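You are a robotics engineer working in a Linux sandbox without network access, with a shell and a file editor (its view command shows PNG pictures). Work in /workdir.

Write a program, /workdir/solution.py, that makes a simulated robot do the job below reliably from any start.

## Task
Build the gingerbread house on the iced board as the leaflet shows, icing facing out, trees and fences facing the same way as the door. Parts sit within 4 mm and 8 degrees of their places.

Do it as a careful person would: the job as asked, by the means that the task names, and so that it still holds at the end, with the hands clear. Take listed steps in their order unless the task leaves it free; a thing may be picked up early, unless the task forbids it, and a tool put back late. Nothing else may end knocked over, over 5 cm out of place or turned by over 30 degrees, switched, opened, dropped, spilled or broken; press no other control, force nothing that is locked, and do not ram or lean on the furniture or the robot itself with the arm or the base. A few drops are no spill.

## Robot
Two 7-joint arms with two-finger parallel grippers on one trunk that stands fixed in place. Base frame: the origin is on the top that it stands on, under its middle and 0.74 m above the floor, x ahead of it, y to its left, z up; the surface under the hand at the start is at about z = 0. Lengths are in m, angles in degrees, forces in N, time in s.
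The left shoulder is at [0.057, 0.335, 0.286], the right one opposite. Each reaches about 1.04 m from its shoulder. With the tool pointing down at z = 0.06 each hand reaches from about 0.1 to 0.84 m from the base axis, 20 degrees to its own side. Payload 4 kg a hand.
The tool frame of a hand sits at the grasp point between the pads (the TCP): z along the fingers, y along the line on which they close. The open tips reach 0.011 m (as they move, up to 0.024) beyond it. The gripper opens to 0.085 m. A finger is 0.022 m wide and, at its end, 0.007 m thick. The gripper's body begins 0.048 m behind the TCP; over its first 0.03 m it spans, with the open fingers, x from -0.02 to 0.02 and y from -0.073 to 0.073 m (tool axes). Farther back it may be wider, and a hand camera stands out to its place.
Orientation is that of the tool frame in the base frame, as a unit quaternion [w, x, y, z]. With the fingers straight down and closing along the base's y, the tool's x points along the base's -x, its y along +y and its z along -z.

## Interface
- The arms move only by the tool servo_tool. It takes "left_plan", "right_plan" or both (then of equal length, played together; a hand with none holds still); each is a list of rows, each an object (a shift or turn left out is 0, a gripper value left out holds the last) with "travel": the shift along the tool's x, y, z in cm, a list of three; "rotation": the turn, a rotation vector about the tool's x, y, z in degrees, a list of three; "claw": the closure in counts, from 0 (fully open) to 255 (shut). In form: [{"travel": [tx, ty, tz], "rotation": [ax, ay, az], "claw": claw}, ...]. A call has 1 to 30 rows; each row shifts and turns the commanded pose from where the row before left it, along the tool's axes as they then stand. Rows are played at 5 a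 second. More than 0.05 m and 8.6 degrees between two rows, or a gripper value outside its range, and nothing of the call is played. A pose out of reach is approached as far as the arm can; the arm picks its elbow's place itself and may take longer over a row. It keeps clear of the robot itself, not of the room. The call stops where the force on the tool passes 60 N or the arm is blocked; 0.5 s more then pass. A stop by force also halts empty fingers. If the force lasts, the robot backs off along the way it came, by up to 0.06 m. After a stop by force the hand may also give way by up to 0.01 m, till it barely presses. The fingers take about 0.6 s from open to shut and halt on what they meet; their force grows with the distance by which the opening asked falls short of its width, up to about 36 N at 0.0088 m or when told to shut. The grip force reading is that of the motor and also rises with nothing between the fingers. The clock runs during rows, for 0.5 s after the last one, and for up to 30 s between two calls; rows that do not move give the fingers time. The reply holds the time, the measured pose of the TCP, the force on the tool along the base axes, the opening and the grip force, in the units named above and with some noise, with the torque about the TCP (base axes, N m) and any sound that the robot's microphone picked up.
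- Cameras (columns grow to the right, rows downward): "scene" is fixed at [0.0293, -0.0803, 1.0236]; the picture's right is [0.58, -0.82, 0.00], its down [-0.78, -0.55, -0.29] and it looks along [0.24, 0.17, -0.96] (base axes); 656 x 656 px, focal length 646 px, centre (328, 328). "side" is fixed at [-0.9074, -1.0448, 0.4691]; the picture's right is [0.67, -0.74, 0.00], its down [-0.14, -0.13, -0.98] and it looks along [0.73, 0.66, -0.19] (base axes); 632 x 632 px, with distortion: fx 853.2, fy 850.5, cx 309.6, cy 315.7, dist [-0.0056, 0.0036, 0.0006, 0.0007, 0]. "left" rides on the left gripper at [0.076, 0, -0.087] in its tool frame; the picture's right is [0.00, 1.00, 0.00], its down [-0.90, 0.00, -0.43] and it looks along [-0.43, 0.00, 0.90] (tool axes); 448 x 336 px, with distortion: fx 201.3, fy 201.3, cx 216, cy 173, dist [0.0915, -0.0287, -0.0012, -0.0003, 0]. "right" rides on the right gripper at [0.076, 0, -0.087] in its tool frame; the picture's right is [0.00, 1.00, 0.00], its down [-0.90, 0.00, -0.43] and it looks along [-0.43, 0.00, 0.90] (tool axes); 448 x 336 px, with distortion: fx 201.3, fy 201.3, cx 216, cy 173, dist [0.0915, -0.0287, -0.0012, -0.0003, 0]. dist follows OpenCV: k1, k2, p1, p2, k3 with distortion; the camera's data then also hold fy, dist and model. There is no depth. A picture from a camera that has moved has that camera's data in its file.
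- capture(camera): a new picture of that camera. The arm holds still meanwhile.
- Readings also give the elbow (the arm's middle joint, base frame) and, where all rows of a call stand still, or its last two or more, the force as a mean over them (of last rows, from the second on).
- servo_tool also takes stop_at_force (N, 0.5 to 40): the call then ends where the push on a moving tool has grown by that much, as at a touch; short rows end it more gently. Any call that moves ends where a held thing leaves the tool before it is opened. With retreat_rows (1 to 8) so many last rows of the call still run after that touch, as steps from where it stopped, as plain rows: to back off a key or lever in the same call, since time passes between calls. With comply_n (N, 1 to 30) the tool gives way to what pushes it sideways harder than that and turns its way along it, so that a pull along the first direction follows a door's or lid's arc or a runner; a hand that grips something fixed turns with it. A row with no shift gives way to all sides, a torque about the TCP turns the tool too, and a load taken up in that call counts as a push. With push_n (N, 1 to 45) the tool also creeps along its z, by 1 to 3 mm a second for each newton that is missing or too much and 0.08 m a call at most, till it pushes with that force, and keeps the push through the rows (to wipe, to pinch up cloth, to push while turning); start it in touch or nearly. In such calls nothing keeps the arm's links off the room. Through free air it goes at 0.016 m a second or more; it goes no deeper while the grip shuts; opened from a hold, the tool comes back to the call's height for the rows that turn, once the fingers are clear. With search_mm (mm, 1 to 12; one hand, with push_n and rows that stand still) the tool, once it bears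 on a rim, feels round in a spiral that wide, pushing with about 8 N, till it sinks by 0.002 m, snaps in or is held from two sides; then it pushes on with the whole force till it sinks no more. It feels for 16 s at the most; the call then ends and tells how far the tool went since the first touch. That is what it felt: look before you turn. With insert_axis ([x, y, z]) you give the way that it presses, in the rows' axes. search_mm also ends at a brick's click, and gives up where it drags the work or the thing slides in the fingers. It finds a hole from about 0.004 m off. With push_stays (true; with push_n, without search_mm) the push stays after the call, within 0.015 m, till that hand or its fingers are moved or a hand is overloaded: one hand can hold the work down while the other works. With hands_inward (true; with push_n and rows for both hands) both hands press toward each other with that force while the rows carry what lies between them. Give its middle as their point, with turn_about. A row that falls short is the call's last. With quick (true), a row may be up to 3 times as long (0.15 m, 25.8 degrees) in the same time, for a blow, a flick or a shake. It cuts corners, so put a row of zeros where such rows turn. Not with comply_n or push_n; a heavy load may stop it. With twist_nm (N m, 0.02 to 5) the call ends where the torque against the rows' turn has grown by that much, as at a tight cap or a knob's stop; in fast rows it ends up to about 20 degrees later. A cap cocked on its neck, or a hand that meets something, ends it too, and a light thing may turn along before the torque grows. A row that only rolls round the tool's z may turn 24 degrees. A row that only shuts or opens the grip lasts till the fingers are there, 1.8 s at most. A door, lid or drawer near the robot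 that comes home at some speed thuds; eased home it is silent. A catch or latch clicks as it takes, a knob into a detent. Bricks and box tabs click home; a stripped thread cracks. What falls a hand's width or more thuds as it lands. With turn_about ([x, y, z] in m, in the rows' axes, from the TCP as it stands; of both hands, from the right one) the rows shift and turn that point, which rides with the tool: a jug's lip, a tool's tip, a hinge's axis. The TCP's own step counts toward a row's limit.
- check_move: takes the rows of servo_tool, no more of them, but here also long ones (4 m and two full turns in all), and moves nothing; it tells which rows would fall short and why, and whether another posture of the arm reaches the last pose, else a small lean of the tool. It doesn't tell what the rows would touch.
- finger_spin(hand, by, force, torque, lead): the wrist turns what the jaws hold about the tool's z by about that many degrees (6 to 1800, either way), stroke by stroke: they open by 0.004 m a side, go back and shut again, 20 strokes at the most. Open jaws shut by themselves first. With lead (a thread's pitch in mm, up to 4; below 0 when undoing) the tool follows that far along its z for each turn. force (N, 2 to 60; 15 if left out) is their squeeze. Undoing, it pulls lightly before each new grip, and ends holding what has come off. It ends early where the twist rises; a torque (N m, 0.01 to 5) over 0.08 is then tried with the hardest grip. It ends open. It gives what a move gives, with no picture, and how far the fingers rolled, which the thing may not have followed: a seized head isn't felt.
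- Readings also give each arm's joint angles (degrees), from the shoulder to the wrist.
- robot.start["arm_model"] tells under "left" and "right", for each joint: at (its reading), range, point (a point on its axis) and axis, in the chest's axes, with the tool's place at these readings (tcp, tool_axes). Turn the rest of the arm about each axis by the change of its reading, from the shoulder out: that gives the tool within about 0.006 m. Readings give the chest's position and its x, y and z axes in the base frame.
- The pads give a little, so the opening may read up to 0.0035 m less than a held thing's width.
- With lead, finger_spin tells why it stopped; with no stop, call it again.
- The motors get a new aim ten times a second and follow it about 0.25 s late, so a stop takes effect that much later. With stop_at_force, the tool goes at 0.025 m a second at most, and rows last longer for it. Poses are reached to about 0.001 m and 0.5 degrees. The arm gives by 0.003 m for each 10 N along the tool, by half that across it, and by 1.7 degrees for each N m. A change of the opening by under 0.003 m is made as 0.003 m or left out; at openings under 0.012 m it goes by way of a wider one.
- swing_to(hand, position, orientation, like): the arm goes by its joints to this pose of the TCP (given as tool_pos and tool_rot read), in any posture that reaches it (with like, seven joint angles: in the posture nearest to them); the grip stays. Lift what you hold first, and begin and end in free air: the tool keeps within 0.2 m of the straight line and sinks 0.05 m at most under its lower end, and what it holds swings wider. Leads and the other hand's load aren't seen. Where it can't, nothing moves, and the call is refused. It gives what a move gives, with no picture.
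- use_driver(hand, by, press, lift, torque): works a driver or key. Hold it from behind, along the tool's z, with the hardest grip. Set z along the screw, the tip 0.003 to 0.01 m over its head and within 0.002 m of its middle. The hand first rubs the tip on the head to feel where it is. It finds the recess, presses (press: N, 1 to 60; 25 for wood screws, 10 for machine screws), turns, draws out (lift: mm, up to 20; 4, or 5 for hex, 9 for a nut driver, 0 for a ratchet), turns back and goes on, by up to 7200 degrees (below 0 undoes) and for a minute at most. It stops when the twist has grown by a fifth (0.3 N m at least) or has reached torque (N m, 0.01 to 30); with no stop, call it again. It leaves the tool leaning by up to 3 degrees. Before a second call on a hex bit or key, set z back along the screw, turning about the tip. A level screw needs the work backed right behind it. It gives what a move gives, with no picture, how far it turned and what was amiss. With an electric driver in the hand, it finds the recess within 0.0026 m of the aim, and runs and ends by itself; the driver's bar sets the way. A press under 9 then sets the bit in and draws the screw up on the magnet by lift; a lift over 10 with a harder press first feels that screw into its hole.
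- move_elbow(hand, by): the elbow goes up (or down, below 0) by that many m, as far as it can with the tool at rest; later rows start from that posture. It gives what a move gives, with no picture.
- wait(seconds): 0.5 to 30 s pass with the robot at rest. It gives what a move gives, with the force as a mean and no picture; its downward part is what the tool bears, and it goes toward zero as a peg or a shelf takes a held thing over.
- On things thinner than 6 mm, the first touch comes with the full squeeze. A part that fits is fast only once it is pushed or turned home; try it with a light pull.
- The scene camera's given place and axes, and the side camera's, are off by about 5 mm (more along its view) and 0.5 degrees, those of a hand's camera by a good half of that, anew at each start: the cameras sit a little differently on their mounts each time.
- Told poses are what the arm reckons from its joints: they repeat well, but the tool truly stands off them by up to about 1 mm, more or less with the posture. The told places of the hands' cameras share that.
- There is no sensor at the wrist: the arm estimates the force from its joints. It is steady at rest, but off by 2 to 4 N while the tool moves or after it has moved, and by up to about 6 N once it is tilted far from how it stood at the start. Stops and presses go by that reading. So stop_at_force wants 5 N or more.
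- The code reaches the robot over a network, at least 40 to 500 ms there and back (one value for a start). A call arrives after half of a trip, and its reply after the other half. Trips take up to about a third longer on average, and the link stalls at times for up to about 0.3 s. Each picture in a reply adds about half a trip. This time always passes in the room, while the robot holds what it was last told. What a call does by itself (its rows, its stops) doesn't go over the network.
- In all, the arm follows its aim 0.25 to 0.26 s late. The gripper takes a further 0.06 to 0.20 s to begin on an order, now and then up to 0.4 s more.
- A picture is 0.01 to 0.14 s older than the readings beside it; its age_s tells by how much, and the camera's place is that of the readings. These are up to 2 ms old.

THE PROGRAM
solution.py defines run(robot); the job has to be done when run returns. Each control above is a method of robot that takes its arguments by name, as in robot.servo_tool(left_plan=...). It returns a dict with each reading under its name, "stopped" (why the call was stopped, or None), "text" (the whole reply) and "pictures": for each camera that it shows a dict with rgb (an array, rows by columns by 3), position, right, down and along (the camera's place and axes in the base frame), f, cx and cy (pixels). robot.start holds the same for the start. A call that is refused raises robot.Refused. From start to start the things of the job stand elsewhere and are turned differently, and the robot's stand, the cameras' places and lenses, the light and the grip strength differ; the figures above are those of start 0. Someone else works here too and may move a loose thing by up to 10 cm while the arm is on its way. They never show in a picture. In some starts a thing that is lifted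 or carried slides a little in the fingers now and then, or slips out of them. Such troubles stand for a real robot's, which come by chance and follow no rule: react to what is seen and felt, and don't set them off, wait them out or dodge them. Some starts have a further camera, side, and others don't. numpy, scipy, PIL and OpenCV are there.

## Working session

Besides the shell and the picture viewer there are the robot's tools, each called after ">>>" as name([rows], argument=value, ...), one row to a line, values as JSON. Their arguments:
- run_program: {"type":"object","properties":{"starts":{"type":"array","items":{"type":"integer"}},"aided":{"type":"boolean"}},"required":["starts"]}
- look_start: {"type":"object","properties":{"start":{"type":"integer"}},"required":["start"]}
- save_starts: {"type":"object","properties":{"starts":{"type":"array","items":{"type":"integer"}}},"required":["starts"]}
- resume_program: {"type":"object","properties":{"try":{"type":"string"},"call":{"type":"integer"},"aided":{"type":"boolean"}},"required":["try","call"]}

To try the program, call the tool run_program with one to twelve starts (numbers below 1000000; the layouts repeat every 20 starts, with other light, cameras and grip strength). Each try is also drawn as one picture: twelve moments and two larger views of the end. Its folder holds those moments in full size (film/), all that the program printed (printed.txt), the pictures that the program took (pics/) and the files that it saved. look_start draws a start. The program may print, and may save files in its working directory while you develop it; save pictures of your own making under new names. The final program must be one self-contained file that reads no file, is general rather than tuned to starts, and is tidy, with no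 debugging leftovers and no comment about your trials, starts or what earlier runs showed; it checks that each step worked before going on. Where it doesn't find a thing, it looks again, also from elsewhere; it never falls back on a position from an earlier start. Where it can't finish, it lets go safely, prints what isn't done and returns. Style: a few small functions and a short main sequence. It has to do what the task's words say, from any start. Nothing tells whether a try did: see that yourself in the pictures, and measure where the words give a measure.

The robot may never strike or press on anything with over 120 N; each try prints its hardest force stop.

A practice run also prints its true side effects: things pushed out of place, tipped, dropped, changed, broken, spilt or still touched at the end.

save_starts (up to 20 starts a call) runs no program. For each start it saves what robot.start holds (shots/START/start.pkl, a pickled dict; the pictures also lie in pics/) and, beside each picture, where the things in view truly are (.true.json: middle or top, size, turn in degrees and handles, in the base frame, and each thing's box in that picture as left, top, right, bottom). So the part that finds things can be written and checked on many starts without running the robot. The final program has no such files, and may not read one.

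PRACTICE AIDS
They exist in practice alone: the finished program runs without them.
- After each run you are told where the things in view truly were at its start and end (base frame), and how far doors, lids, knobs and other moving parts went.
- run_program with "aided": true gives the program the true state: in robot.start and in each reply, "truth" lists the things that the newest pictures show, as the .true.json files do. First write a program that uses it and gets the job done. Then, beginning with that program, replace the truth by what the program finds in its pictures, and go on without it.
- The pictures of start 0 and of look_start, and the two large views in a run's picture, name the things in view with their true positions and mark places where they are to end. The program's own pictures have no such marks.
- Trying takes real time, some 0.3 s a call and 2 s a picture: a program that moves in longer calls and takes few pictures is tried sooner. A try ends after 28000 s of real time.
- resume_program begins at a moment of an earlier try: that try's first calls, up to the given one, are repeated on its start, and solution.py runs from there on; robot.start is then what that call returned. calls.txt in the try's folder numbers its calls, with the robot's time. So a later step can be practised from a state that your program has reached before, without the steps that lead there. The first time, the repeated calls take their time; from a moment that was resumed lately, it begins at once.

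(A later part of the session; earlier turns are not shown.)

```bash
cd /workdir/dev; cat p4_site.py
```

```text
# ---------------------------------------------------------------- finding things

KIT = {GABLE: 2, SLAB: 2, WALL: 2, FENCE: 2, TREE: 2, CHIMNEY: 1, LOLLIPOP: 1}


def play_in_hand(load):
    """How far a load may be from where it is thought to be: it slides and pivots between the pads, but hardly else."""
    across = abs(load.pose[1, :3]) > 0.9
    if load.shape is LOLLIPOP:
        return spread(np.where(across, 0.6, 1.5), 2)
    return spread(np.where(across, 0.6, 3), np.where(across, 6, 0.1 if load.shape.flat else 0.5))


def fit_resting(shots, part, guess, bodies):
    """Fit a piece that keeps its height and its tilt."""
    axes = abs(guess[:3, :3].T)
    sigma = spread(axes @ [4, 4, 0.4], axes @ [0.2, 0.2, 5])
    return fit(shots, part, guess, sigma, bodies, floor=part.flat * 0.021)


def overlap(first, second):
    points = carry(inv(first.pose) @ second.pose, second.shape.filling(3 * MM))
    return first.shape.distance(points).min() < MM


class Site:
    """The robot's arms and cameras, and the room as far as they have seen it."""

    def __init__(self, robot):
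        self.robot, self.room, self.camera = robot, Room(), Camera(spread(8, 0.6))
        self.arms = [Arm(robot, side, self.room) for side in ("left", "right")]
        self.arms[0].other, self.arms[1].other = self.arms[::-1]
        self.surveyed = self.up_to_date = False

    def overview(self):
        data = self.robot.capture(camera="scene")["pictures"]["scene"]
        shot = Shot(data, self.camera, [], np.concatenate([arm.bulk() for arm in self.arms]) * [1, 1, 1, 1.15])
        keep(shot, "scene")  # DEV
        return shot

    def find_board(self, shots, sigma):
        guesses = Overlay(shots).search(BOARD, shift(z=0.018), 4)
        return best_fit(shots, BOARD, guesses, sigma)

    def get_bearings(self, offset):
        """Draw the hands back, and find the board and the leaflet behind it well enough to move about."""
        scene = [self.overview()]
        for arm in self.arms:
            if offset:
                arm.go_to_any([shift(0.3 + offset, 0.55 * arm.stand[0, 1] + offset, 0.29) @ DOWN])
            else:
                arm.move(frame(arm.tool[:3, :3], (min(arm.tool[0, 3], 0.36), arm.tool[1, 3], 0.29)))
        hands = [arm.look() for arm in self.arms]
        for arm in self.arms:
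            arm.park()
        scene.append(self.overview())
        for shots in (scene, hands):
            found = self.find_board(shots, spread(9, [0.5, 0.5, 5]))
            say("board", found)  # DEV
            if found.share > 0.5:
                break
        else:
            raise Trouble("the board is not to be seen")
        board = self.room.board = Body(BOARD, found.pose)
        behind = (TABLE[..., 0] > carry(board.pose, BOARD.skin)[:, 0].max() + 0.04) & (abs(TABLE[..., 1] - board.middle[1]) < 0.35)
        guesses = Overlay(shots, [board]).search(LEAFLET, np.eye(4), 5, 0, np.arange(-16, 17, 2), behind)
        found = best_fit(shots, LEAFLET, guesses, spread([9, 9, 2], [0.5, 0.5, 5]), [board])
        say("leaflet", found)  # DEV
        if found.share < 0.3:
            raise Trouble("the leaflet is not to be seen")
        self.room.fixed[1:] = Body(LEAFLET, found.pose), Body(WINDOW_WALL, found.pose)
        self.room.unseen = Body(UNSEEN, found.pose)
        return shots

    def tour(self, offset):
        """Pictures of the board from close by, and of the table on both sides of it."""
        near, wide = [], []
        for arm, side in zip(self.arms, (1, -1)):
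            arm.clear_the_way()
            near += [arm.view(self.room.board.pose[:3, 3], 0.24, -side * heading, tilt) for heading, tilt in ((90, 32), (45, 10), (-15, 32))]
            wide += [arm.view((x + offset, side * (y + offset), 0), 0.33, 0, 12)
                     for x, y in ((0.17, 0.12), (0.38, 0.22), (0.38, 0.45), (0.17, 0.45))]
        self.arms[1].park()
        return [shot for shot in near if shot], [shot for shot in wide if shot]

    def first_survey(self, offset):
        """Find the board, true the cameras up against it, and find the pieces."""
        first, room = self.get_bearings(offset), self.room
        near, wide = self.tour(offset)
        found = self.find_board(near, spread([9, 9, 1], [0.1, 0.1, 5]))
        say("board", found, len(near), len(wide))  # DEV
        if found.share < 0.2:
            raise Trouble("the board is not to be seen")
        if first[0].camera is self.camera:
            correction = found.pose @ inv(room.board.pose)
            self.camera.mount = inv(first[0].told) @ correction @ first[0].told
            for body in room.fixed[1:] + [room.unseen]:
                body.pose = correction @ body.pose
        shots = first + near + wide
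        room.board.pose = calibrate(shots, found.pose)
        balance_white(shots, room.board.pose)
        say("board", show(room.board.pose), [show(c.mount) for c in (self.camera, self.arms[0].camera, self.arms[1].camera)])  # DEV
        self.take_stock(shots[1:])
        self.surveyed = True

    def survey(self, offset):
        """Look everywhere again, as things are not where they were."""
        room = self.room
        room.clutter = None
        near, wide = self.tour(offset)
        shots = [self.overview()] + near + wide
        guesses = [room.board.pose] + Overlay(shots).search(BOARD, shift(z=0.018), 3)
        found = best_fit(shots, BOARD, guesses, spread([9, 9, 0.3], [0.05, 0.05, 5]))
        say("board", found)  # DEV
        room.move_board(found.pose)
        self.take_stock(shots)

    def take_stock(self, shots):
        """Find the pieces that are still loose, and whatever else stands on the table."""
        room = self.room
        overlay, room.loose = Overlay(shots, room.fixed[:2] + room.built), []
        for part, count in KIT.items():
            count -= sum(piece.shape is part for piece in room.built)
            guesses = overlay.search(part, part.rest, count + 5, part.flat * 0.02) if count else []
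            fits = [fit_resting(shots, part, T, room.pieces()) for T in guesses]
            for found in sorted(fits, key=lambda found: -found.share):
                piece = Body(part, found.pose, found.share)
                if count and found.share > 0.45 and not any(overlap(piece, other) for other in room.pieces()):
                    room.loose.append(piece)
                    count -= 1
                    say("  found", part.name, found, error(self, piece))  # DEV
            if count: say("  MISSING", part.name, [round(f.share, 2) for f in fits])  # DEV
        room.clutter = cKDTree(Overlay(shots, room.fixed[:2] + [room.board] + room.pieces()).clutter())

    def refit(self, piece, shot, trust):
        """Make sure that a loose piece is still in its place, and correct its pose by this picture as far as trusted."""
        found = fit_resting([shot], piece.shape, piece.pose, self.room.pieces(piece))
        distance, angle = apart(piece.pose @ shift(*piece.shape.middle), found.pose @ shift(*piece.shape.middle))
        say("  refit", piece.shape.name, show(inv(piece.pose) @ found.pose), "%d/%d" % (found.met, found.due), error(self, Body(piece.shape, found.pose)))  # DEV
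        if found.share < 0.52 * piece.share or distance > 9 * MM or angle > 12:
            raise Trouble(f"the {piece.shape.name} is not where it was")
        piece.pose = piece.pose @ motion(twist_of(inv(piece.pose) @ found.pose) * trust)

    def close_view(self, target, *direction):
        for arm in sorted(self.arms, key=lambda arm: norm(arm.stand[0, :2] - target[:2])):
            shot = arm.clear_the_way() and arm.view(target, *direction)
            if shot:
                return shot
        raise Trouble("no hand can get a close look")

    def shows_door(self, piece):
        """Look at the faces of a flat piece, and turn its pose so that the icing is toward -y; tells whether it has a door."""
        for way in np.sign(piece.pose[0, 1]) * np.array([1, -1]):
            heading = np.degrees(np.arctan2(way * piece.pose[1, 1], way * piece.pose[0, 1]))
            shot = self.close_view(piece.middle, 0.24, heading, 42, (15, -15, 40, -40), (1, 0.7))
            self.refit(piece, shot, [0.5, 0, 0, 0, 0, 0])
            front, icing, red, seen = face_colours(shot, piece, self.room.pieces(piece))
            say("  face", front, "icing %.2f red %.2f seen %.2f" % (icing, red, seen))  # DEV
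            if icing > 0.1:
                piece.pose = piece.pose @ turn("z", 0 if front else 180)
                return red > 0.5
        raise Trouble(f"the icing of the {piece.shape.name} is not to be seen")

    def true_up(self, shots, bodies):
        """True pictures up against the board, whose place is taken as the first of them has it."""
        room = self.room
        level, free = spread([4, 4, 0.2], [0.03, 0.03, 2]), spread(2, 0.25)
        board = fit(shots, BOARD, room.board.pose, level, bodies, slack=spread(1, 0.2)).pose
        board = fit(shots[:1], BOARD, board, level / 2, bodies, (4, 2, 1.5)).pose
        views = [fit([shot], BOARD, board, free, bodies, slack=np.zeros(6)) for shot in shots]
        say("  board", show(inv(room.board.pose) @ board), [("%d/%d" % (v.met, v.due), show(inv(board) @ v.pose)) for v in views])  # DEV
        if sum(view.met - 0.4 * view.due for view in views) < 0:
            raise Trouble("the board is not where it was")
        room.move_board(board)
        for shot, view in zip(shots, views):
            shot.nudge = inv(shot.pose) @ board @ inv(view.pose) @ shot.pose
        return shots

    def regard(self, worker, piece, sigma):
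        """The pose of a piece on or over the board, measured against the board."""
        room, part, guess = self.room, piece.shape, piece.pose
        shots = self.true_up([worker.look(), worker.other.look()], room.pieces() + [piece])
        found = fit(shots, part, guess, sigma, room.pieces(), floor=room.icing)
        if found.met < 0.7 * found.due - 3:
            slid = [guess @ shift(*part.middle) @ shift(x, 0, z) @ turn("y", a) @ shift(*-part.middle)
                    for x in (0, -0.007, 0.007) for z in (0, -0.007, 0.006, 0.012) for a in (0, -14, 14)]
            other = best_fit(shots, part, slid, sigma, room.pieces(), floor=room.icing)
            say("  slid?", "%d/%d" % (found.met, found.due), "%d/%d" % (other.met, other.due), show(inv(guess) @ other.pose))  # DEV
            if other.share > 0.65 and other.evidence > found.evidence + 12:
                found = other
        note_fit(shots, part, guess, found.pose, room)  # DEV
        say("  regard", part.name, show(inv(guess) @ found.pose), "%d/%d" % (found.met, found.due), error(self, Body(part, found.pose)))  # DEV
        if found.met < 0.4 * found.due - 6:
            raise Trouble(f"the {part.name} is not to be seen where it should be")
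        return found.pose

    def look_over(self):
        """Measure the built pieces anew from three sides; tells which of them are not to be seen."""
        room, unseen = self.room, []
        house, heading = carry(room.board.pose, (0, 0, 0.03)), np.degrees(np.arctan2(*room.board.pose[1::-1, 0]))
        shots = [self.close_view(house + 0.03 * np.cos(np.radians(a)) * -room.board.pose[:3, 0], 0.25, heading + a, 35) for a in (0, 90, 180)]
        self.true_up(shots, room.pieces())
        for piece in room.built:
            leans = [piece.pose @ turn("x", a) for a in ((0, -4, 4) if piece.shape.flat else (0,))]
            found = best_fit(shots, piece.shape, leans, spread(1.5, [3, 1, 1]), room.pieces(piece), floor=room.icing)
            note_fit(shots, piece.shape, piece.pose, found.pose, room)  # DEV
            say("  over", piece.shape.name, show(inv(piece.pose) @ found.pose), "%d/%d" % (found.met, found.due), error(self, Body(piece.shape, found.pose)))  # DEV
            if found.evidence > 10:
                piece.pose = found.pose
            elif found.met < 0.35 * found.due - 6:
                unseen.append(piece)
        return unseen
```

```bash
cd /workdir/dev; cat p5_plan.py
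```

```text
# ---------------------------------------------------------------- the leaflet, and how to carry out a step of it

@dataclass(eq=False)
class Way:
    """A piece's poses from its seat: down to just over it, and then into the mouth of its slot."""
    approach: list
    dip: list


@dataclass(eq=False)
class Step:
    """A piece's seat on the board, the ways that lead there, and the turns that leave it alike."""
    name: str
    part: Part
    seat: np.ndarray
    ways: list
    turns: tuple = (0,)
    door: bool = False
    aside: bool = False


def up(mm, heading=0):
    return shift(z=mm * MM) @ turn("z", heading)


def corner_first(half_length, tilt):
    """Ways that dip one corner into the slot and slide it to the end, so that the other corner must fit."""
    def pose(side, along, height, share):
        corner = side * half_length * MM
        return shift(corner + side * along * MM, 0, height * MM) @ turn("y", side * tilt * share) @ shift(-corner)

    return [Way([pose(s, -2.2, 38, 1), pose(s, -2.2, 17, 1)],
                [pose(s, -2.2, 14, 1), pose(s, -2.2, 9.3, 1), pose(s, 1.2, 9.3, 1), pose(s, 1.8, 6.5, 0), up(6)]) for s in (1, -1)]


def leaflet_steps():
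    def slot(x, y, heading=0):
        return shift(x * MM, y * MM, -12 * MM) @ turn("z", heading)

    def roof(side):
        return slot(0, 35, 90 - 90 * side) @ shift(52 * MM, 0, 61 * MM) @ turn("y", 40) @ shift(x=-34.2 * MM) @ turn("z", 90)

    between_gables = [Way([up(85, a), up(40, a), up(40), up(18)], [up(14), up(8)]) for a in (25, -25)]
    sides = (("left", -1), ("right", 1))
    return [Step("door gable", GABLE, slot(0, -10), corner_first(45, 3.5), door=True),
            Step("window gable", GABLE, slot(0, 80, 180), corner_first(45, 3.5)),
            *[Step(f"{name} wall", WALL, slot(41.5 * s, 35, 90 * s), between_gables) for name, s in sides],
            *[Step(f"{name} roof slab", SLAB, roof(s), [Way([up(30), up(12)], [up(4), up(2)])], (0, 180)) for name, s in sides],
            Step("chimney", CHIMNEY, slot(0, 35) @ up(103), [Way([up(35), up(10)], [up(5), up(3)])], (0, 180)),
            *[Step(f"{name} tree", TREE, slot(66 * s, -52), corner_first(9, 13)) for name, s in sides],
            Step("lollipop", LOLLIPOP, slot(26, -52), [Way([up(40), up(18)], [up(14), up(8)])], tuple(range(0, 360, 15))),
            *[Step(f"{name} fence", FENCE, slot(52 * s, -94), corner_first(30, 5)) for name, s in sides]]


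@dataclass(eq=False)
class Plan:
    """held: the piece in the tool frame; seat and way as in a step; above: the shift by which the piece is lifted;
    q_pick, q_seat and q_entry: joint angles over the piece, at its seat and over its seat."""
    cost: float
    arm: Arm
    held: np.ndarray
    width: float
    seat: np.ndarray
    way: Way
    q_pick: np.ndarray
    q_seat: np.ndarray
    q_entry: np.ndarray = None
    above: np.ndarray = None


def tilt_of(T):
    """The angle between a pose's z and the vertical."""
    return np.degrees(np.arccos(abs(T[..., 2, 2]).clip(max=1)))


def grasps(piece, holds, bumps):
    """The tool poses that take these holds of a piece, each with the width there and how awkward it is."""
    for grip in holds:
        reach = reach_of_tips(grip.width)
        tips = [(a, b * grip.width / 2, reach) for a in (-0.011, 0.011) for b in (-1, 1)]
        for flip, lean in product((0, 180), grip.leans):
            G = grip.pose @ turn("y", lean) @ turn("z", flip) @ shift(z=0.011 - reach)
            G = piece.pose @ shift(z=max(0, grip.floor - carry(G, tips)[:, 2].min())) @ G
            G = shift(z=max(0, 1.5 * MM - carry(G, tips)[:, 2].min())) @ G
            failed = sum(norm((G - bump)[:3, 3]) < 0.015 and abs(G[:3, 1] @ bump[:3, 1]) > 0.9 for bump in bumps)
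            if G[2, 2] < -0.45:
                yield G, grip.width, grip.cost + (tilt_of(G) / 28) ** 2 + 4 * failed


def opening(width, to_take):
    """How far the fingers open to take a piece, or to let it go."""
    return min(width + (0.016 if to_take else 0.006), 0.08)


def tightness(arm, poses, q, gap, piece):
    """The cost of how near the arm comes to other things at these poses: infinite if it would touch them."""
    room, balls = arm.room, arm.outline(poses, q, gap)
    free = min(distance_from(room.fixed + room.pieces(piece), balls, False), arm.off_itself(poses, q), arm.off_other(poses, q, True) - 0.01)
    if min(free, distance_from([room.board], balls)) < 0.4 * MM:
        return np.inf
    return 3 * ramp(free, 0.015, 0) + min(6.0, ramp(room.off_clutter(balls), 0.01, 0).sum() / 40)


def lift_for(room, piece, grasp, width):
    """The shift that lifts a piece free: straight up or, from under something, back along the fingers; or None."""
    skin = carry(piece.pose, piece.shape.skin)
    lowest = carry(grasp, gripper(round(opening(width, True) / MM)).skin)[:, 2].min()
    height = max(skin[:, 2].max() + 0.018 - lowest, 0.035)
    for way in [UP] if piece.shape.flat else [UP, grasp[:3, 2] / grasp[2, 2]]:
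        if distance_from(room.fixed, np.insert(skin[::5] + height * way, 3, 0.004, 1)) > 0:
            return shift(*height * way)
    return None


def work_out(plan, piece):
    """Complete a plan by the moves at both ends, and add to its cost; tells whether they can be made."""
    arm, room = plan.arm, plan.arm.room
    grasp = piece.pose @ inv(plan.held)
    plan.above = lift_for(room, piece, grasp, plan.width)
    if plan.above is None:
        return False
    pick = np.array([grasp, *between(grasp, plan.above @ grasp, 2)])
    place = np.array([room.board.pose @ plan.seat @ T @ inv(plan.held) for T in [np.eye(4), plan.way.dip[1]] + plan.way.approach[::-1]])
    q_pick, q_place = arm.follow(plan.q_pick, pick), arm.follow(plan.q_seat, place)
    if q_pick is None or q_place is None:
        return False
    plan.q_pick, plan.q_entry = q_pick[-1], q_place[-1]
    plan.cost += tightness(arm, place, q_place, opening(plan.width, False), piece)
    if plan.cost < np.inf:
        plan.cost += tightness(arm, pick, q_pick, opening(plan.width, True), piece)
    return plan.cost < np.inf


def can_carry(plan, piece):
    arm, room = plan.arm, plan.arm.room
    start = plan.above @ piece.pose @ inv(plan.held)
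    entry = room.board.pose @ plan.seat @ plan.way.approach[0] @ inv(plan.held)
    with room.without(piece), arm.supposing(plan.width):
        return arm.route(start, plan.q_pick, entry, plan.q_entry, Body(piece.shape, plan.held), alone=True) is not None


def plans(arms, step, piece):
    """The ways to bring a piece to its seat with one grasp, best first. A wall's iced side is left to the other hand."""
    board, rough, done = arms[0].room.board.pose, [], []
    holds = piece.shape.holds + piece.shape.makeshifts * step.aside
    tools, widths, awkward = map(np.array, zip(*grasps(piece, holds, arms[0].room.bumps)))
    held = inv(tools) @ piece.pose
    for arm in arms:
        q_pick, pick_cost = arm.kin.postures(tools)
        options = [(i, step.seat @ turn("z", a)) for i in np.flatnonzero(np.isfinite(pick_cost)) for a in step.turns]
        options = [(i, seat) for i, seat in options if (seat @ inv(held[i]))[2, 2] < -0.25]
        if options:
            seated = np.array([board @ seat @ inv(held[i]) for i, seat in options])
            for (i, seat), tilt, q, cost in zip(options, tilt_of(seated), *arm.kin.postures(seated)):
                cost += pick_cost[i] + awkward[i] + (tilt / 45) ** 2 + abs(q - q_pick[i]).max() / 150
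                cost += 1.5 * (piece.shape is WALL and (board @ seat)[1, 1] * arm.stand[0, 1] < 0)
                rough += [Plan(cost, arm, held[i], widths[i], seat, way, q_pick[i], q) for way in step.ways]
    rough = sorted((plan for plan in rough if plan.cost < 20), key=lambda plan: plan.cost)
    while rough or done:
        best = min(done, key=lambda plan: plan.cost, default=None)
        if rough and (best is None or rough[0].cost < best.cost):
            plan = rough.pop(0)
            if work_out(plan, piece):
                done.append(plan)
        else:
            done.remove(best)
            if can_carry(best, piece):
                yield best


def facing(arm, target, across):
    """Postures from which an arm's camera sees a point, those first that are near and look along a direction."""
    q, lenses = arm.kin.repertoire
    sight = target - lenses[:, :3, 3]
    x, y, z = np.einsum("nij,ni->jn", lenses[:, :3, :3], sight)
    distance = norm(sight, axis=1)
    keep = np.flatnonzero((abs(x) < 0.65 * z) & (abs(y + 0.2 * z) < 0.32 * z) & (abs(distance - 0.27) < 0.11))
    keep = keep[np.argsort(distance[keep] / (0.3 + abs(unit(sight[keep]) @ across)) + 0.01 * arm.kin.strain(q[keep]))]
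    return lenses[keep] @ inv(LENS), q[keep]


def lookouts(plan, load):
    """Where the other hand can be to see the load's place when poised and its height when seated: doubt (mm), pose, joints."""
    worker, watcher, room, part = plan.arm, plan.arm.other, plan.arm.room, load.shape
    poses = [room.board.pose @ plan.seat @ T for T in (plan.way.approach[0], plan.way.approach[-1], np.eye(4))]
    tools = np.array(poses) @ inv(load.pose)
    bulk = worker.balls(tools, worker.kin.solve(tools, [plan.q_entry] * 3)[0], plan.width)
    keep_off = np.concatenate([*bulk, worker.stand, load_balls(tools, load)])
    hands = [Body(gripper(round(plan.width / MM)), tool) for tool in tools]
    known = [prior_for(part, play_in_hand(load)) + insight(worker.imagine(tools[i], [hands[i]]), part, poses[i], room) for i in (1, 2)]

    def doubt(tool):
        shots = [watcher.imagine(tool, [hands[i], Body(gripper(85), tool)], bulk[i, 9:-4]) for i in (1, 2)]
        total = [before + insight(shot, part, T, room) for before, shot, T in zip(known, shots, poses[1:])]
        first, last = np.sqrt(np.diagonal(inv(total), axis1=1, axis2=2))
        return (norm(first * [1, 1, 1, 0.03, 0.03, 0]) + norm(last * [0, 0, 1, 0, 0.015, 0])) / MM

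    def is_free(tool, q):
        balls = watcher.balls([tool], q[None], OPEN)[0, 1:]
        return ball_gap(balls, keep_off) > 0.012 and room.clearance(balls) > 0.015 and watcher.off_itself([tool], q[None]) > 0.015

    free = (found for found in zip(*facing(watcher, carry(poses[1], part.middle), tools[1][:3, 1])) if is_free(*found))
    return sorted(((doubt(tool), tool, q) for tool, q in islice(free, 60)), key=lambda found: found[0])


def detours(arms, step, piece):
    """Steps that lay a piece down in a free place from where one grasp brings it to its seat, with their costs."""
    room, part = arms[0].room, piece.shape
    spots = [np.array([[x, y, 0.02, 0.03]]) for x in np.arange(0.14, 0.5, 0.05) for y in np.arange(-0.35, 0.36, 0.05)]
    with room.without(piece):
        spots = [s[0, :3] for s in spots if min(distance_from(room.bodies(), s, False), room.off_clutter(s)[0]) > 0.04]
    rise = [inv(part.rest) @ up(mm) @ part.rest for mm in (40, 10, 5)]
    for spot in sorted(spots, key=lambda spot: norm(spot - piece.middle))[:24:2]:
        for heading in range(0, 360, 60):
            pose = shift(*spot[:2]) @ turn("z", heading) @ shift(*-carry(part.rest, part.middle) * [1, 1, 0]) @ part.rest
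            aside = Step(f"{step.name} laid aside", part, inv(room.board.pose) @ pose, [Way(rise[:1], rise[1:])], aside=True)
            first = next(plans(arms, aside, piece), None)
            with room.without(piece):
                second = first and next(plans(arms, step, Body(part, pose)), None)
            if second:
                yield first.cost + second.cost, aside
```

```bash
cd /workdir/dev; cat p6_work.py; cat dbg.py; cat build.sh sum.sh res.sh
```

```text
# ---------------------------------------------------------------- the work

SEARCH = [(0, 0), (0, 0), (0, 1.1), (0, -1.1), (1, 0), (-1, 0), (1, 1.5), (-1, -1.5), (-1, 1.5), (1, -1.5)]
STICK_SEARCH = [(0.75 * k ** 0.5 * np.cos(2.4 * k), 0.4 * k ** 0.5 * np.sin(2.4 * k)) for k in range(32)]


def choose(site, step):
    """The loose piece that suits a step, after a close look at it."""
    seat = (site.room.board.pose @ step.seat)[:3, 3]
    for piece in sorted((p for p in site.room.loose if p.shape is step.part), key=lambda p: norm(p.middle - seat)):
        if not piece.shape.flat:
            site.refit(piece, site.close_view(piece.middle, 0.24, 0, 12), 0.5)
            return piece
        if site.shows_door(piece) == step.door:
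            return piece
    raise Trouble(f"no {step.name} is to be found")


def reach_for(site, step, piece):
    """Bring a hand over a piece in a way that suits the step, and tell that way."""
    for plan in islice(plans(site.arms, step, piece), 20):
        say("  plan", plan.arm.side, "cost %.1f" % plan.cost, "tilt %.0f" % tilt_of(piece.pose @ inv(plan.held)), show(plan.held), plan.q_pick.round(), plan.q_entry.round())  # DEV
        plan.arm.clear_the_way()
        plan.arm.fingers(opening(plan.width, True))
        if plan.arm.travel(plan.above @ piece.pose @ inv(plan.held), plan.q_pick):
            return plan
    raise Trouble(f"no hand can take the {piece.shape.name}")


def take(site, step, piece):
    """Pick a piece up in a way that suits the step, and tell that way."""
    plan = reach_for(site, step, piece)
    arm, above = plan.arm, plan.above
    site.refit(piece, arm.look(), [0, 1, 0, 0, 0, 1] if piece.shape.flat else 0.8)
    grasp = piece.pose @ inv(plan.held)
    if arm.glide(above @ grasp, grasp, stop_at_force=9):
        site.room.bumps.append(grasp)
        raise Trouble(f"the fingers met something beside the {piece.shape.name}")
    state(arm, "around")  # DEV
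    if piece.shape is LOLLIPOP:
        arm.fingers(plan.width - (9 if plan.width < 0.03 else 3) * MM)
    else:
        arm.pinch(plan.width, 3.5 if piece.shape.flat else 2.2)
    state(arm, "shut")  # DEV
    if not arm.holding() or abs(arm.gap - plan.width) > 2 * MM:
        raise Trouble(f"the fingers missed the {piece.shape.name}")
    arm.load, arm.source = Body(piece.shape, plan.held), (piece.pose, plan.q_pick)
    site.room.loose.remove(piece)
    arm.move(above @ grasp, step=0.008)
    state(arm, "lifted")  # DEV
    return plan


def let_go(arm):
    """Open the fingers a little and draw them back along themselves."""
    piece, arm.load = Body(arm.load.shape, arm.tool @ arm.load.pose), None
    arm.fingers(opening(arm.gap, False))
    depth = reach_of_tips(arm.gap) - carry(inv(arm.tool) @ piece.pose, piece.shape.skin)[:, 2].min()
    arm.move(arm.aim @ shift(z=-min(depth + 0.012, 0.06)), step=0.012)
    return piece


def lay_down(site, arm, pose, q):
    """Set the load down at a pose away from the board; q: about the joint angles over it."""
    goal = pose @ inv(arm.load.pose)
    above = shift(z=0.04) @ goal
    if not arm.travel(above, arm.kin.solve(above[None], [q])[0][0]):
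        raise Trouble(f"there is no way to lay the {arm.load.shape.name} down")
    arm.glide(shift(z=0.5 * MM) @ goal, stop_at_force=6)
    site.room.loose.append(let_go(arm))


def tool_for(plan, offset):
    """The tool pose that has the load at this offset from its seat."""
    return plan.arm.room.board.pose @ plan.seat @ offset @ inv(plan.arm.load.pose)


def watch(plan):
    """Bring the other hand to where it best sees the load go in."""
    watcher = plan.arm.other
    watcher.fingers(OPEN)
    for doubt, tool, q in lookouts(plan, plan.arm.load):
        if watcher.travel(tool, q):
            say("  watch doubt %.2f" % doubt, (tool @ LENS)[:3, 3] - plan.arm.tool[:3, 3], q.round())  # DEV
            return
    say("  watch doubt 9.99")  # DEV


def check_load(site, plan):
    """Measure how the load sits in the hand; tells how high its foot's higher end is over the seat."""
    arm, load = plan.arm, plan.arm.load
    if not arm.holding():
        raise Trouble(f"the {load.shape.name} has slipped out")
    if load.shape.flat:
        load.pose = plan.held @ motion(twist_of(inv(plan.held) @ load.pose) * [1, 0, 1, 0, 1, 0])
    pose = site.regard(arm, Body(load.shape, arm.tool @ load.pose), play_in_hand(load))
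    load.pose, offset = inv(arm.tool) @ pose, inv(site.room.board.pose @ plan.seat) @ pose
    say("    at", show(offset), "F", arm.reply[arm.side + "_wrist_force"], "grip", arm.grip)  # DEV
    return carry(offset, load.shape.skin[load.shape.skin[:, 2] < MM])[:, 2].max()


def seat_load(site, plan, aside):
    """One go at bringing the load from just over its seat right down into it; tells whether it got there."""
    arm, sunk = plan.arm, plan.arm.load.shape.sunk
    poised, *dip = [tool_for(plan, aside @ T) for T in plan.way.dip]
    arm.settle(poised)
    state(arm, "poised")  # DEV
    ahead = shift(*(arm.aim - poised)[:3, 3])
    arm.glide(*[ahead @ T for T in dip], step=0.002, stop_at_force=7)
    state(arm, "in")  # DEV
    if sunk and check_load(site, plan) > sunk - 1.8 * MM:
        return False
    for _ in range(2):
        offset = inv(site.room.board.pose @ plan.seat) @ arm.tool @ arm.load.pose
        level = motion(twist_of(offset) * [0, 0, 0, 0, -arm.load.shape.flat, 0])
        goal = tool_for(plan, shift(z=0.2 * MM - offset[2, 3]) @ offset @ level)
        arm.glide(goal @ inv(arm.tool) @ arm.aim, step=0.003, stop_at_force=7)
        state(arm, "seated")  # DEV
        if not sunk or check_load(site, plan) < 2.2 * MM:
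            return True
    return False


def put(site, plan):
    """Carry the load to its seat, watched by the other hand, and leave it there; tells how it then stands."""
    arm, part = plan.arm, plan.arm.load.shape
    if not arm.travel(tool_for(plan, plan.way.approach[0]), plan.q_entry):
        raise Trouble(f"there is no way for the {part.name}")
    state(arm, "entry")  # DEV
    watch(plan)
    check_load(site, plan)
    arm.move(*[tool_for(plan, T) for T in plan.way.approach], stop_at_force=9)
    for x, y in STICK_SEARCH if part is LOLLIPOP else SEARCH:
        check_load(site, plan)
        if seat_load(site, plan, shift(x * MM, y * MM)):
            piece = let_go(arm)
            piece.pose = site.regard(arm, piece, spread(2, 3))
            return piece
        say("  MISSED")  # DEV
        height = (inv(site.room.board.pose @ plan.seat) @ arm.tool @ arm.load.pose)[2, 3]
        arm.move(shift(z=part.sunk + 0.009 - height) @ arm.aim, tool_for(plan, plan.way.approach[-1]), step=0.006)
    raise Trouble(f"the {part.name} does not go into its place")


def sits(site, piece, within=3.2 * MM):
    """Whether a piece stands in the seat of its step."""
    step = piece.step
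    seats = [site.room.board.pose @ step.seat @ turn("z", a) for a in step.turns]
    offset = min((inv(seat) @ piece.pose for seat in seats), key=lambda T: apart(np.eye(4), T)[1])
    distance = norm(carry(offset, step.part.middle) - step.part.middle)
    angle = tilt_of(offset) if step.part is LOLLIPOP else apart(np.eye(4), offset)[1]
    say("  PLACED", step.name, "%.1f mm %.1f deg" % (distance / MM, angle), show(offset))  # DEV
    return distance < within and angle < 6


def carry_out(site, step):
    room, piece = site.room, choose(site, step)
    if not next(plans(site.arms, step, piece), None):
        _, aside = min(islice(detours(site.arms, step, piece), 5), key=lambda found: found[0], default=(0, None))
        if not aside:
            raise Trouble(f"no hand can take the {step.part.name}")
        plan = take(site, aside, piece)
        lay_down(site, plan.arm, room.board.pose @ aside.seat, plan.q_entry)
        piece = choose(site, step)
    for _ in range(3):
        piece = put(site, take(site, step, piece))
        piece.step = step
        if sits(site, piece):
            return room.built.append(piece)
        room.loose.append(piece)
    raise Trouble(f"the {step.name} does not stay in its place")


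def clear_hands(site):
    """Put back what a hand still holds, and take both hands out of the way."""
    for arm in sorted(site.arms, key=lambda arm: arm.load is not None):
        if arm.load and arm.holding():
            arm.glide(shift(z=0.03) @ arm.aim, step=0.01)
            lay_down(site, arm, *arm.source)
        elif arm.load or arm.gap < 0.07:
            arm.load = None
            arm.fingers(opening(arm.gap, False))
            arm.glide(shift(z=0.05) @ arm.aim, step=0.012)
        arm.park()


def straighten(site, piece):
    """Set a leaning piece upright by closing the fingers loosely round it."""
    piece.pose = site.room.board.pose @ piece.step.seat
    plan = reach_for(site, piece.step, piece)
    arm, above = plan.arm, plan.arm.aim
    arm.fingers(0.04)
    site.true_up([arm.look()], site.room.pieces())
    arm.move(piece.pose @ inv(plan.held), stop_at_force=6)
    for gap in (0.02, 0.013, plan.width + 1.3 * MM, 0.03):
        arm.fingers(gap)
        state(arm, "straighten")  # DEV
    arm.move(above)


def leans(piece):
    return piece.shape.flat and piece.shape is not WALL and np.radians(tilt_of(piece.pose)) * piece.shape.middle[2] > 2 * MM


def put_right(site):
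    """Look the house over: straighten what leans, and set anew what has left its place."""
    room = site.room
    for _ in range(3):
        unseen = site.look_over()
        amiss = [p for p in room.built if leans(p) or not (p.shape.flat or sits(site, p))]
        amiss = [p for p in amiss if p not in unseen and next(plans(site.arms, p.step, p), None)]
        if not unseen + amiss:
            return
        say("  AMISS", [p.step.name for p in unseen], [p.step.name for p in amiss])  # DEV
        for piece in amiss:
            if piece.shape.flat:
                straighten(site, piece)
            else:
                room.built.remove(piece)
                room.loose.append(piece)
                carry_out(site, piece.step)
        for piece in unseen:
            find_again(site, piece)


def find_again(site, piece):
    """If a piece that is not seen in its place turns up elsewhere, bring it back."""
    room = site.room
    others = sum(other.shape is piece.shape for other in room.loose)
    room.built.remove(piece)
    site.survey(0.0)
    strays = [other for other in room.loose if other.shape is piece.shape and not overlap(other, piece)]
    if len(strays) > others:
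        carry_out(site, piece.step)
    else:
        room.loose = [other for other in room.loose if not overlap(other, piece)]
        room.built.append(piece)


def attempt(site, name, action, *arguments):
    """Do something, looking round anew after each trouble; tells whether it is done."""
    for offset in (0.0, 0.03, -0.03, 0.015):
        try:
            if not site.surveyed:
                site.first_survey(offset)
            elif not site.up_to_date:
                clear_hands(site)
                site.survey(offset)
            site.up_to_date = True
            action(site, *arguments)
            return True
        except (Trouble, site.robot.Refused) as trouble:
            print(f"{name}: {trouble}")
            say("TROUBLE", trouble)  # DEV
            site.up_to_date = False
    return False


def build(site, steps):
    for step in steps:
        say("STEP", step.name)  # DEV
        save_state(site)  # DEV
        if step.name == "left roof slab":
            attempt(site, "gables", put_right)
        if not attempt(site, step.name, carry_out, step):
            return
        say("  TRUE", audit(site))  # DEV
    attempt(site, "house", put_right)


def run(robot):
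    robot = wrap(robot)  # DEV
    site, steps = Site(robot), leaflet_steps()
    begin(site, steps)  # DEV
    try:
        build(site, steps)
        clear_hands(site)
    except (Trouble, robot.Refused) as trouble:
        print(trouble)
    finally:  # DEV
        dump(site)  # DEV
    done = [piece.step for piece in site.room.built if sits(site, piece, 4 * MM)]
    undone = [step.name for step in steps if step not in done]
    print("Not done: " + ", ".join(undone) if undone else "The house is built.")


import pickle, time
np.set_printoptions(precision=2, suppress=True, linewidth=220)
LOG, FITS, STATE = [], [], {"t": 0, "truth": [], "calls": 0}
STOP_AT_TROUBLE = False
def show(T): return '%s ypr %s' % ((T[:3, 3] * 1000).round(1), Rotation.from_matrix(T[:3, :3]).as_euler('ZYX', degrees=True).round(1))
Match.__repr__ = lambda m: "%s %d/%d" % (m.pose is not None and show(m.pose), m.met, m.due)
def say(*a):
    line = ' '.join(map(str, ('%4.0f #%d p%d' % (STATE["t"], STATE["calls"], len(LOG)), *a)))
    open('say.txt', 'a').write(line + '\n')
    if any(k in line for k in ('!!', 'MISSING', 'cpu')): print(line[:110], flush=True)
NAMES = {id(s): n for n, s in list(globals().items()) if isinstance(s, Shape)}
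def body(b): return (NAMES.get(id(b.shape)) or [g for g in range(100) if gripper(g) is b.shape][0], b.pose.copy())
def keep(shot, tag):
    shot.index = len(LOG)
    LOG.append(dict(tag=tag, told=shot.told, png=cv2.imencode('.png', shot.rgb.astype(np.uint8))[1], focal=shot.focal, centre=shot.centre, dist=shot.dist,
                    hands=[body(b) for b in shot.hands], balls=shot.balls, room=[body(b) for b in STATE["site"].room.pieces()] if "site" in STATE else []))
def note_fit(shots, part, guess, pose, room):
    FITS.append(dict(shots=[s.index for s in shots], nudges=[s.nudge for s in shots], part=NAMES[id(part)], guess=guess, pose=pose, board=room.board.pose.copy(), pieces=[body(b) for b in room.pieces()]))
def dump(site):
    cams = dict(scene=site.camera, left=site.arms[0].camera, right=site.arms[1].camera)
    pickle.dump(dict(shots=LOG, fits=FITS, cams={k: (c.mount, c.white) for k, c in cams.items()}, fixed=[body(b) for b in site.room.fixed], board=site.room.board and site.room.board.pose,
                     clutter=site.room.clutter and site.room.clutter.data.astype(np.float32)), open('log.pkl', 'wb'))
    say("cpu %.0f" % time.process_time())
def heard(arm):
    r = arm.reply; STATE["t"] = r["time"]
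    lines = [l for l in r["text"].splitlines() if "heard" in l]
    if lines or r["stopped"]: say("  !!", arm.side, r["stopped"], lines)
import os
RESUME = os.environ.get("RESUME") or None
def unbody(b): return Body(globals()[b[0]], b[1])
def wrap(robot):
    class Spy:
        def __getattr__(self, name):
            f = getattr(robot, name)
            if name not in ("servo_tool", "capture", "swing_to", "wait"): return f
            def call(**k):
                STATE["calls"] += 1
                r = f(**k)
                if "truth" in r: STATE["truth"] = merge(r["truth"], STATE["truth"])
                return r
            return call
    spy = Spy(); spy.start = robot.start
    if RESUME:
        STATE["saved"] = pickle.load(open(RESUME, 'rb')); STATE["calls"] = STATE["saved"]["calls"]
        spy.start = {**STATE["saved"]["start"], **{k: v for k, v in spy.wait(seconds=0.5).items() if k != "pictures"}}
    STATE["start"] = {k: v for k, v in spy.start.items()}; STATE["truth"] = spy.start.get("truth", [])
    return spy
def merge(new, old):
    keep_old = [u for u in old if not any(t["name"] == u["name"] for t in new) or (sum(t["name"] == u["name"] for t in new) < sum(t["name"] == u["name"] for t in old)
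                and min(norm(np.subtract(t["centre"], u["centre"])) for t in new if t["name"] == u["name"]) == max(min(norm(np.subtract(t["centre"], v["centre"])) for t in new if t["name"] == u["name"]) for v in old if v["name"] == u["name"]))]
    return new + keep_old
def save_state(site):
    r = site.room
    if r.clutter is None: return
    pickle.dump(dict(start=STATE["start"], calls=STATE["calls"], claws=[a.claw for a in site.arms], clutter=r.clutter.data.astype(np.float32),
                     cams=[(c.mount, c.white) for c in (site.camera, site.arms[0].camera, site.arms[1].camera)], shares=[b.share for b in r.loose],
                     **{k: [body(b) for b in v] for k, v in dict(loose=r.loose, built=r.built, fixed=r.fixed[1:], two=[r.board, r.unseen]).items()}), open('state%d.pkl' % len(r.built), 'wb'))
def begin(site, steps):
    STATE["site"] = site
    if RESUME:
        def restore():
            d, r = STATE["saved"], site.room
            r.loose, r.built, more, (r.board, r.unseen) = [[unbody(b) for b in d[k]] for k in ("loose", "built", "fixed", "two")]
            r.fixed += more; r.clutter = cKDTree(d["clutter"])
            for b, s in zip(r.loose, d["shares"]): b.share = s
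            for c, (m, w) in zip((site.camera, site.arms[0].camera, site.arms[1].camera), d["cams"]): c.mount, c.white = m, w
            for a, c in zip(site.arms, d["claws"]): a.claw = c
            for b, s in zip(r.built, steps): b.step = s
            del steps[:len(r.built)]
            del steps[LIMIT:]
        restore(); site.surveyed = site.up_to_date = True
LIMIT = 12
def error(site, piece):
    ts = [t for t in STATE["truth"] if piece.shape.name.split()[-1] in t["name"]]
    if not ts: return ''
    t = min(ts, key=lambda t: norm(piece.middle - t["centre"]))
    return 'err %s tilt %s' % (((piece.middle - t["centre"]) * 1000).round(1), t.get("tilt"))
def state(arm, tag=''):
    r = arm.reply
    say('    [%s] %s F=%s gap=%.1f grip=%.1f' % (tag, show(inv(arm.aim) @ arm.tool), r[arm.side + '_wrist_force'], arm.gap * 1000, arm.grip))
def audit(site):
    ts = STATE["truth"]; b = [t for t in ts if t["name"] == "iced board"]
    if not b: return ''
    B = shift(*b[0]["centre"][:2], 0.018) @ turn("z", b[0]["yaw"]); out = []
    for step in leaflet_steps()[:len(site.room.built)]:
        c = carry(B @ step.seat, step.part.middle)
        t = min([t for t in ts if step.part.name.split()[-1] in t["name"]], key=lambda t: norm(c - t["centre"]))
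        out.append('%s%s/%s' % (step.part.name[:2], ((t["centre"] - c) * 1000).round().astype(int), t["tilt"]))
    return ' '.join(out)
#!/bin/bash
cd /workdir/dev
if [ "$1" = final ]; then cat p1_geom.py p2_see.py p3_arm.py p4_site.py p5_plan.py p6_work.py | grep -v '# DEV$' > ../solution.py
else cat p1_geom.py p2_see.py p3_arm.py p4_site.py p5_plan.py p6_work.py dbg.py "$@" > ../solution.py; fi
python -c "exec(open('../solution.py').read())" && wc -l ../solution.py; python -m pyflakes ../solution.py 2>/dev/null | head
#!/bin/bash
for d in /workdir/runs/$1*; do echo "== $(basename $d) missed: $(awk '/STEP/{s=$5" "$6} /MISSED/{printf "%s, ", s}' $d/say.txt)"
grep -E 'TROUBLE|MISSING|REFUSED|slid\?|straighten\].*gap=[0-9]\.|doubt [2-9]|heard' $d/say.txt | cut -c1-${W:-130} | head -${N:-12}; grep TRUE $d/say.txt | tail -1 | cut -c1-220; tail -1 $d/say.txt; done
#!/bin/bash
# res.sh RUN N LIMIT : build a version that resumes from state N of RUN
cd /workdir/dev; echo "RESUME = '/workdir/runs/$1/state$2.pkl'; LIMIT = $3" > r.py; ./build.sh r.py
python -c "import pickle; print('call', pickle.load(open('/workdir/runs/$1/state$2.pkl','rb'))['calls'])"
```

```bash
cd /workdir/runs/029_start27; ls; sed -n 1,60p say.txt | cut -c1-220; sed -n 50,70p calls.txt | cut -c1-250
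```

```text
calls.txt
film
film.png
log.pkl
pics
printed.txt
say.txt
solution.py
   0 #0 p0 STEP door gable
  16 #9 p4 board [353.1  24.   30.9] ypr [-88.2  -0.3   0.3] 996/996
  16 #9 p4 leaflet [493.5  60.5   4.8] ypr [-0.3  0.1  0.1] 131/196
  83 #43 p18 board [350.7  29.1  22.3] ypr [-88.3   0.   -0. ] 1773/2850 6 8
  83 #43 p18 board [349.5  29.1  20.4] ypr [-88.3   0.   -0. ] ['[-0.6 -0.4  8.3] ypr [ 0.2 -0.3 -0.3]', '[ 0.7 -1.   3.6] ypr [-0.1  0.   0. ]', '[1.5 2.4 0.8] ypr [0.2 0.1 0.1]']
  83 #43 p18   found gable [371.8 220.6   6.3] ypr [78.7 -0.   0.1] 475/559 err [ 0.8 -0.4 -0.4] tilt 0
  83 #43 p18   found gable [399.  357.7   6.3] ypr [78.8 -0.   0.1] 338/426 err [ 0.1 -0.3 -0.3] tilt 0
  83 #43 p18   found roof slab [ 61.  119.1   0.6] ypr [ 6.1 -0.1  0. ] 578/749 err [-1.   0.1  0.5] tilt 0
  83 #43 p18   found roof slab [198.1 379.8   0.8] ypr [ 7.2  0.1 -0.1] 771/1035 err [ 0.2 -0.1  0.7] tilt 0
  83 #43 p18   found wall [312.8 233.4   6.4] ypr [-101.2   -0.     0.1] 361/389 err [-0.3  1.5  0.4] tilt 0
  83 #43 p18   found wall [340.2 369.1   6.4] ypr [-101.4   -0.     0. ] 318/346 err [ 0.2 -0.9  0.4] tilt 0
  83 #43 p18   found fence [ 332.7 -149.     6.6] ypr [-83.9  -0.    0. ] 307/331 err [ 0.7 -2.   0.6] tilt 0
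  83 #43 p18   found fence [ 343.6 -246.4    6.5] ypr [95.5  0.  -0. ] 167/245 err [0.6 0.6 0.5] tilt 0
  83 #43 p18   found tree [ 389.  -113.5    6.3] ypr [-82.8   0.1   0.1] 376/498 err [ 0.  -0.6  0.1] tilt 0
  83 #43 p18   found tree [ 397.2 -189.     6.3] ypr [-83.1  -0.    0.1] 346/510 err [ 0.1 -1.1  0.1] tilt 0
  83 #43 p18   found chimney [ 142.2 -236.2    0.2] ypr [-170.5    0.    -0. ] 127/197 err [-0.8  0.7  0.5] tilt 0
  83 #43 p18   found lollipop [  90.  -116.6    6. ] ypr [50.  82.  -1.6] 289/290 err [-0.2 -0.4  2.7] tilt 82
 104 #46 p19   refit gable [ 0.  -0.4  0. ] ypr [-0.1  0.1  0. ] 109/111 err [ 1.2 -0.4 -0.3] tilt 0
 104 #46 p19   face False icing 0.33 red 0.95 seen 0.86
 104 #46 p19   plan right cost 1.6 tilt 0 [ 0.  -0.  94.9] ypr [-180.    0. -180.] [61. 52.  1. 54. -1. 74. 19.] [ 49.  28.  -2. 102.  -2.  47.  43.]
 129 #55 p20   refit gable [-1.   1.7  0.1] ypr [ 0. -0.  0.] 100/101 err [ 2.7  0.3 -0.3] tilt 0
 132 #56 p20     [around] [ 0.4 -0.3  0.4] ypr [ 0.1 -0.1  0. ] F=[-0.8, 0.7, 1.4] gap=22.9 grip=0.1
 136 #59 p20     pinch 0.0006666666666666666 0.007 0.4
 138 #61 p20     pinch 0.001 0.0067 1.6
 140 #63 p20   !! right None ['heard: crash']
 140 #63 p20     pinch 0.0013333333333333333 0.0078 29.6
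 140 #63 p20     [shut] [ 0.4 -0.4  0.6] ypr [ 0.1 -0.1  0.2] F=[-0.9, 0.7, 1.4] gap=7.8 grip=29.6
 142 #64 p20     [lifted] [0.  0.1 0.3] ypr [ 0.1 -0.   0.1] F=[-0.1, 0.5, 0.5] gap=7.8 grip=29.3
 149 #67 p20     [entry] [0.1 0.  0.4] ypr [0.1 0.1 0.1] F=[-0.3, -0.7, 1.7] gap=7.8 grip=30.0
 170 #72 p20   watch doubt 0.37 [-0.15 -0.03  0.03] [  96.   57.    2.   97.   34.   77. -155.]
 170 #74 p22   board [-1.1  2.4  0.1] ypr [-0.  0.  0.] [('390/390', '[-0.   0.1  0.5] ypr [-0.   0.1  0.1]'), ('250/251', '[ 2.8 -2.2 -0.1] ypr [-0.  -0.1 -0.1]')]
 170 #74 p22   slid? 23/146 24/121 [22.7  1.5 13.7] ypr [ -0.  -13.4  -0. ]
 170 #74 p22   regard gable [2.8 1.4 1.3] ypr [-0.  -3.4 -0. ] 23/146 err [ -58.  -329.9   43.2] tilt 0
 170 #74 p22 TROUBLE the gable is not to be seen where it should be
 292 #127 p37 board [350.3  29.   20.5] ypr [-88.4  -0.    0. ] 3952/4595
 292 #127 p37   found gable [399.7 357.4   6. ] ypr [-101.3    0.1    0. ] 373/414 err [ 0.7 -0.7 -0.6] tilt 0
 292 #127 p37   MISSING gable [np.float64(0.9), np.float64(0.22), np.float64(0.27), np.float64(0.1), np.float64(0.14), np.float64(0.13), np.float64(0.19)]
 292 #127 p37   found roof slab [198.5 379.    0.1] ypr [-172.6   -0.     0. ] 346/472 err [ 0.5 -1.   0. ] tilt 0
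 292 #127 p37   found roof slab [ 62.1 118.8   0.7] ypr [ 6.1 -0.1 -0.1] 430/597 err [ 0.1 -0.2  0.6] tilt 0
 292 #127 p37   found wall [313.3 231.8   6.1] ypr [-101.1   -0.    -0. ] 221/250 err [ 0.3 -0.2  0.1] tilt 0
 292 #127 p37   found wall [340.8 369.    5.9] ypr [-101.5   -0.     0. ] 268/349 err [ 0.8 -1.  -0.1] tilt 0
 292 #127 p37   found fence [ 344.6 -247.     6.2] ypr [-84.1  -0.   -0. ] 154/190 err [1.6 0.1 0.2] tilt 0
 292 #127 p37   found fence [ 333.8 -149.6    6.3] ypr [96. -0. -0.] 224/302 err [ 1.8 -2.6  0.3] tilt 0
 292 #127 p37   found tree [ 398.1 -188.2    6.1] ypr [-82.8   0.    0.1] 237/378 err [ 1.  -0.2 -0.1] tilt 0
 292 #127 p37   found tree [ 389.8 -113.1    6.2] ypr [97.4 -0.  -0.1] 270/442 err [ 0.8 -0.2 -0.1] tilt 0
 292 #127 p37   found chimney [ 145.1 -245.     0. ] ypr [ 7.1 -0.  -0. ] 63/138 err [ 2.1 -8.   0.3] tilt 0
 292 #127 p37   found lollipop [  90.9 -117.2    5.6] ypr [50.  82.  -1.7] 301/317 err [ 0.7 -0.9  2.3] tilt 82
 309 #130 p38   refit gable [-0.9 -0.9 -0.1] ypr [-0.2 -0.1 -0.1] 109/114 err [ 0.1  0.4 -0.7] tilt 0
 309 #130 p38   face True icing 0.36 red 0.00 seen 0.86
 309 #130 p38 TROUBLE no door gable is to be found
 400 #171 p53 board [350.2  29.2  20.4] ypr [-88.3  -0.1   0. ] 3897/4884
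 400 #171 p53   found gable [399.7 358.1   6.1] ypr [-101.3    0.1    0. ] 310/352 err [ 0.7  0.  -0.6] tilt 0
 400 #171 p53   MISSING gable [np.float64(0.88), np.float64(0.14), np.float64(0.22), np.float64(0.14), np.float64(0.21), np.float64(0.12), np.float64(0.25)]
 400 #171 p53   found roof slab [198.2 379.9   0.1] ypr [-173.   -0.    0.] 313/427 err [ 0.2 -0.1  0.1] tilt 0
 400 #171 p53   found roof slab [ 61.9 119.2   0.7] ypr [-174.1    0.1    0. ] 586/834 err [-0.1  0.2  0.7] tilt 0
 400 #171 p53   found wall [313.4 232.2   6.4] ypr [-101.5    0.    -0.1] 372/468 err [0.4 0.2 0.4] tilt 0
 400 #171 p53   found wall [340.8 370.    6. ] ypr [-101.5   -0.     0. ] 206/261 err [ 0.8 -0.  -0. ] tilt 0
 400 #171 p53   found fence [ 345.  -248.3    6.1] ypr [-84.1   0.   -0. ] 143/176 err [ 2.  -1.3  0.1] tilt 0
 400 #171 p53   found fence [ 333.4 -147.3    6.3] ypr [96.4 -0.  -0. ] 200/277 err [ 1.4 -0.3  0.3] tilt 0
 400 #171 p53   found tree [ 389.9 -112.3    6.1] ypr [98.8 -0.1 -0.2] 381/591 err [ 0.8  0.6 -0.1] tilt 0
50 115.2 s servo_tool
51 118.5 s swing_to
52 121.9 s swing_to
53 126.9 s swing_to
54 129.0 s servo_tool
55 129.3 s capture
56 132.4 s servo_tool
57 133.5 s servo_tool
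58 134.6 s servo_tool
59 135.7 s servo_tool
60 136.9 s servo_tool
61 138.0 s servo_tool
62 139.2 s servo_tool
63 140.3 s servo_tool
64 142.5 s servo_tool
65 144.2 s servo_tool
66 147.4 s swing_to
67 149.1 s servo_tool
68 152.3 s servo_tool
69 157.8 s swing_to
70 163.2 s swing_to
```

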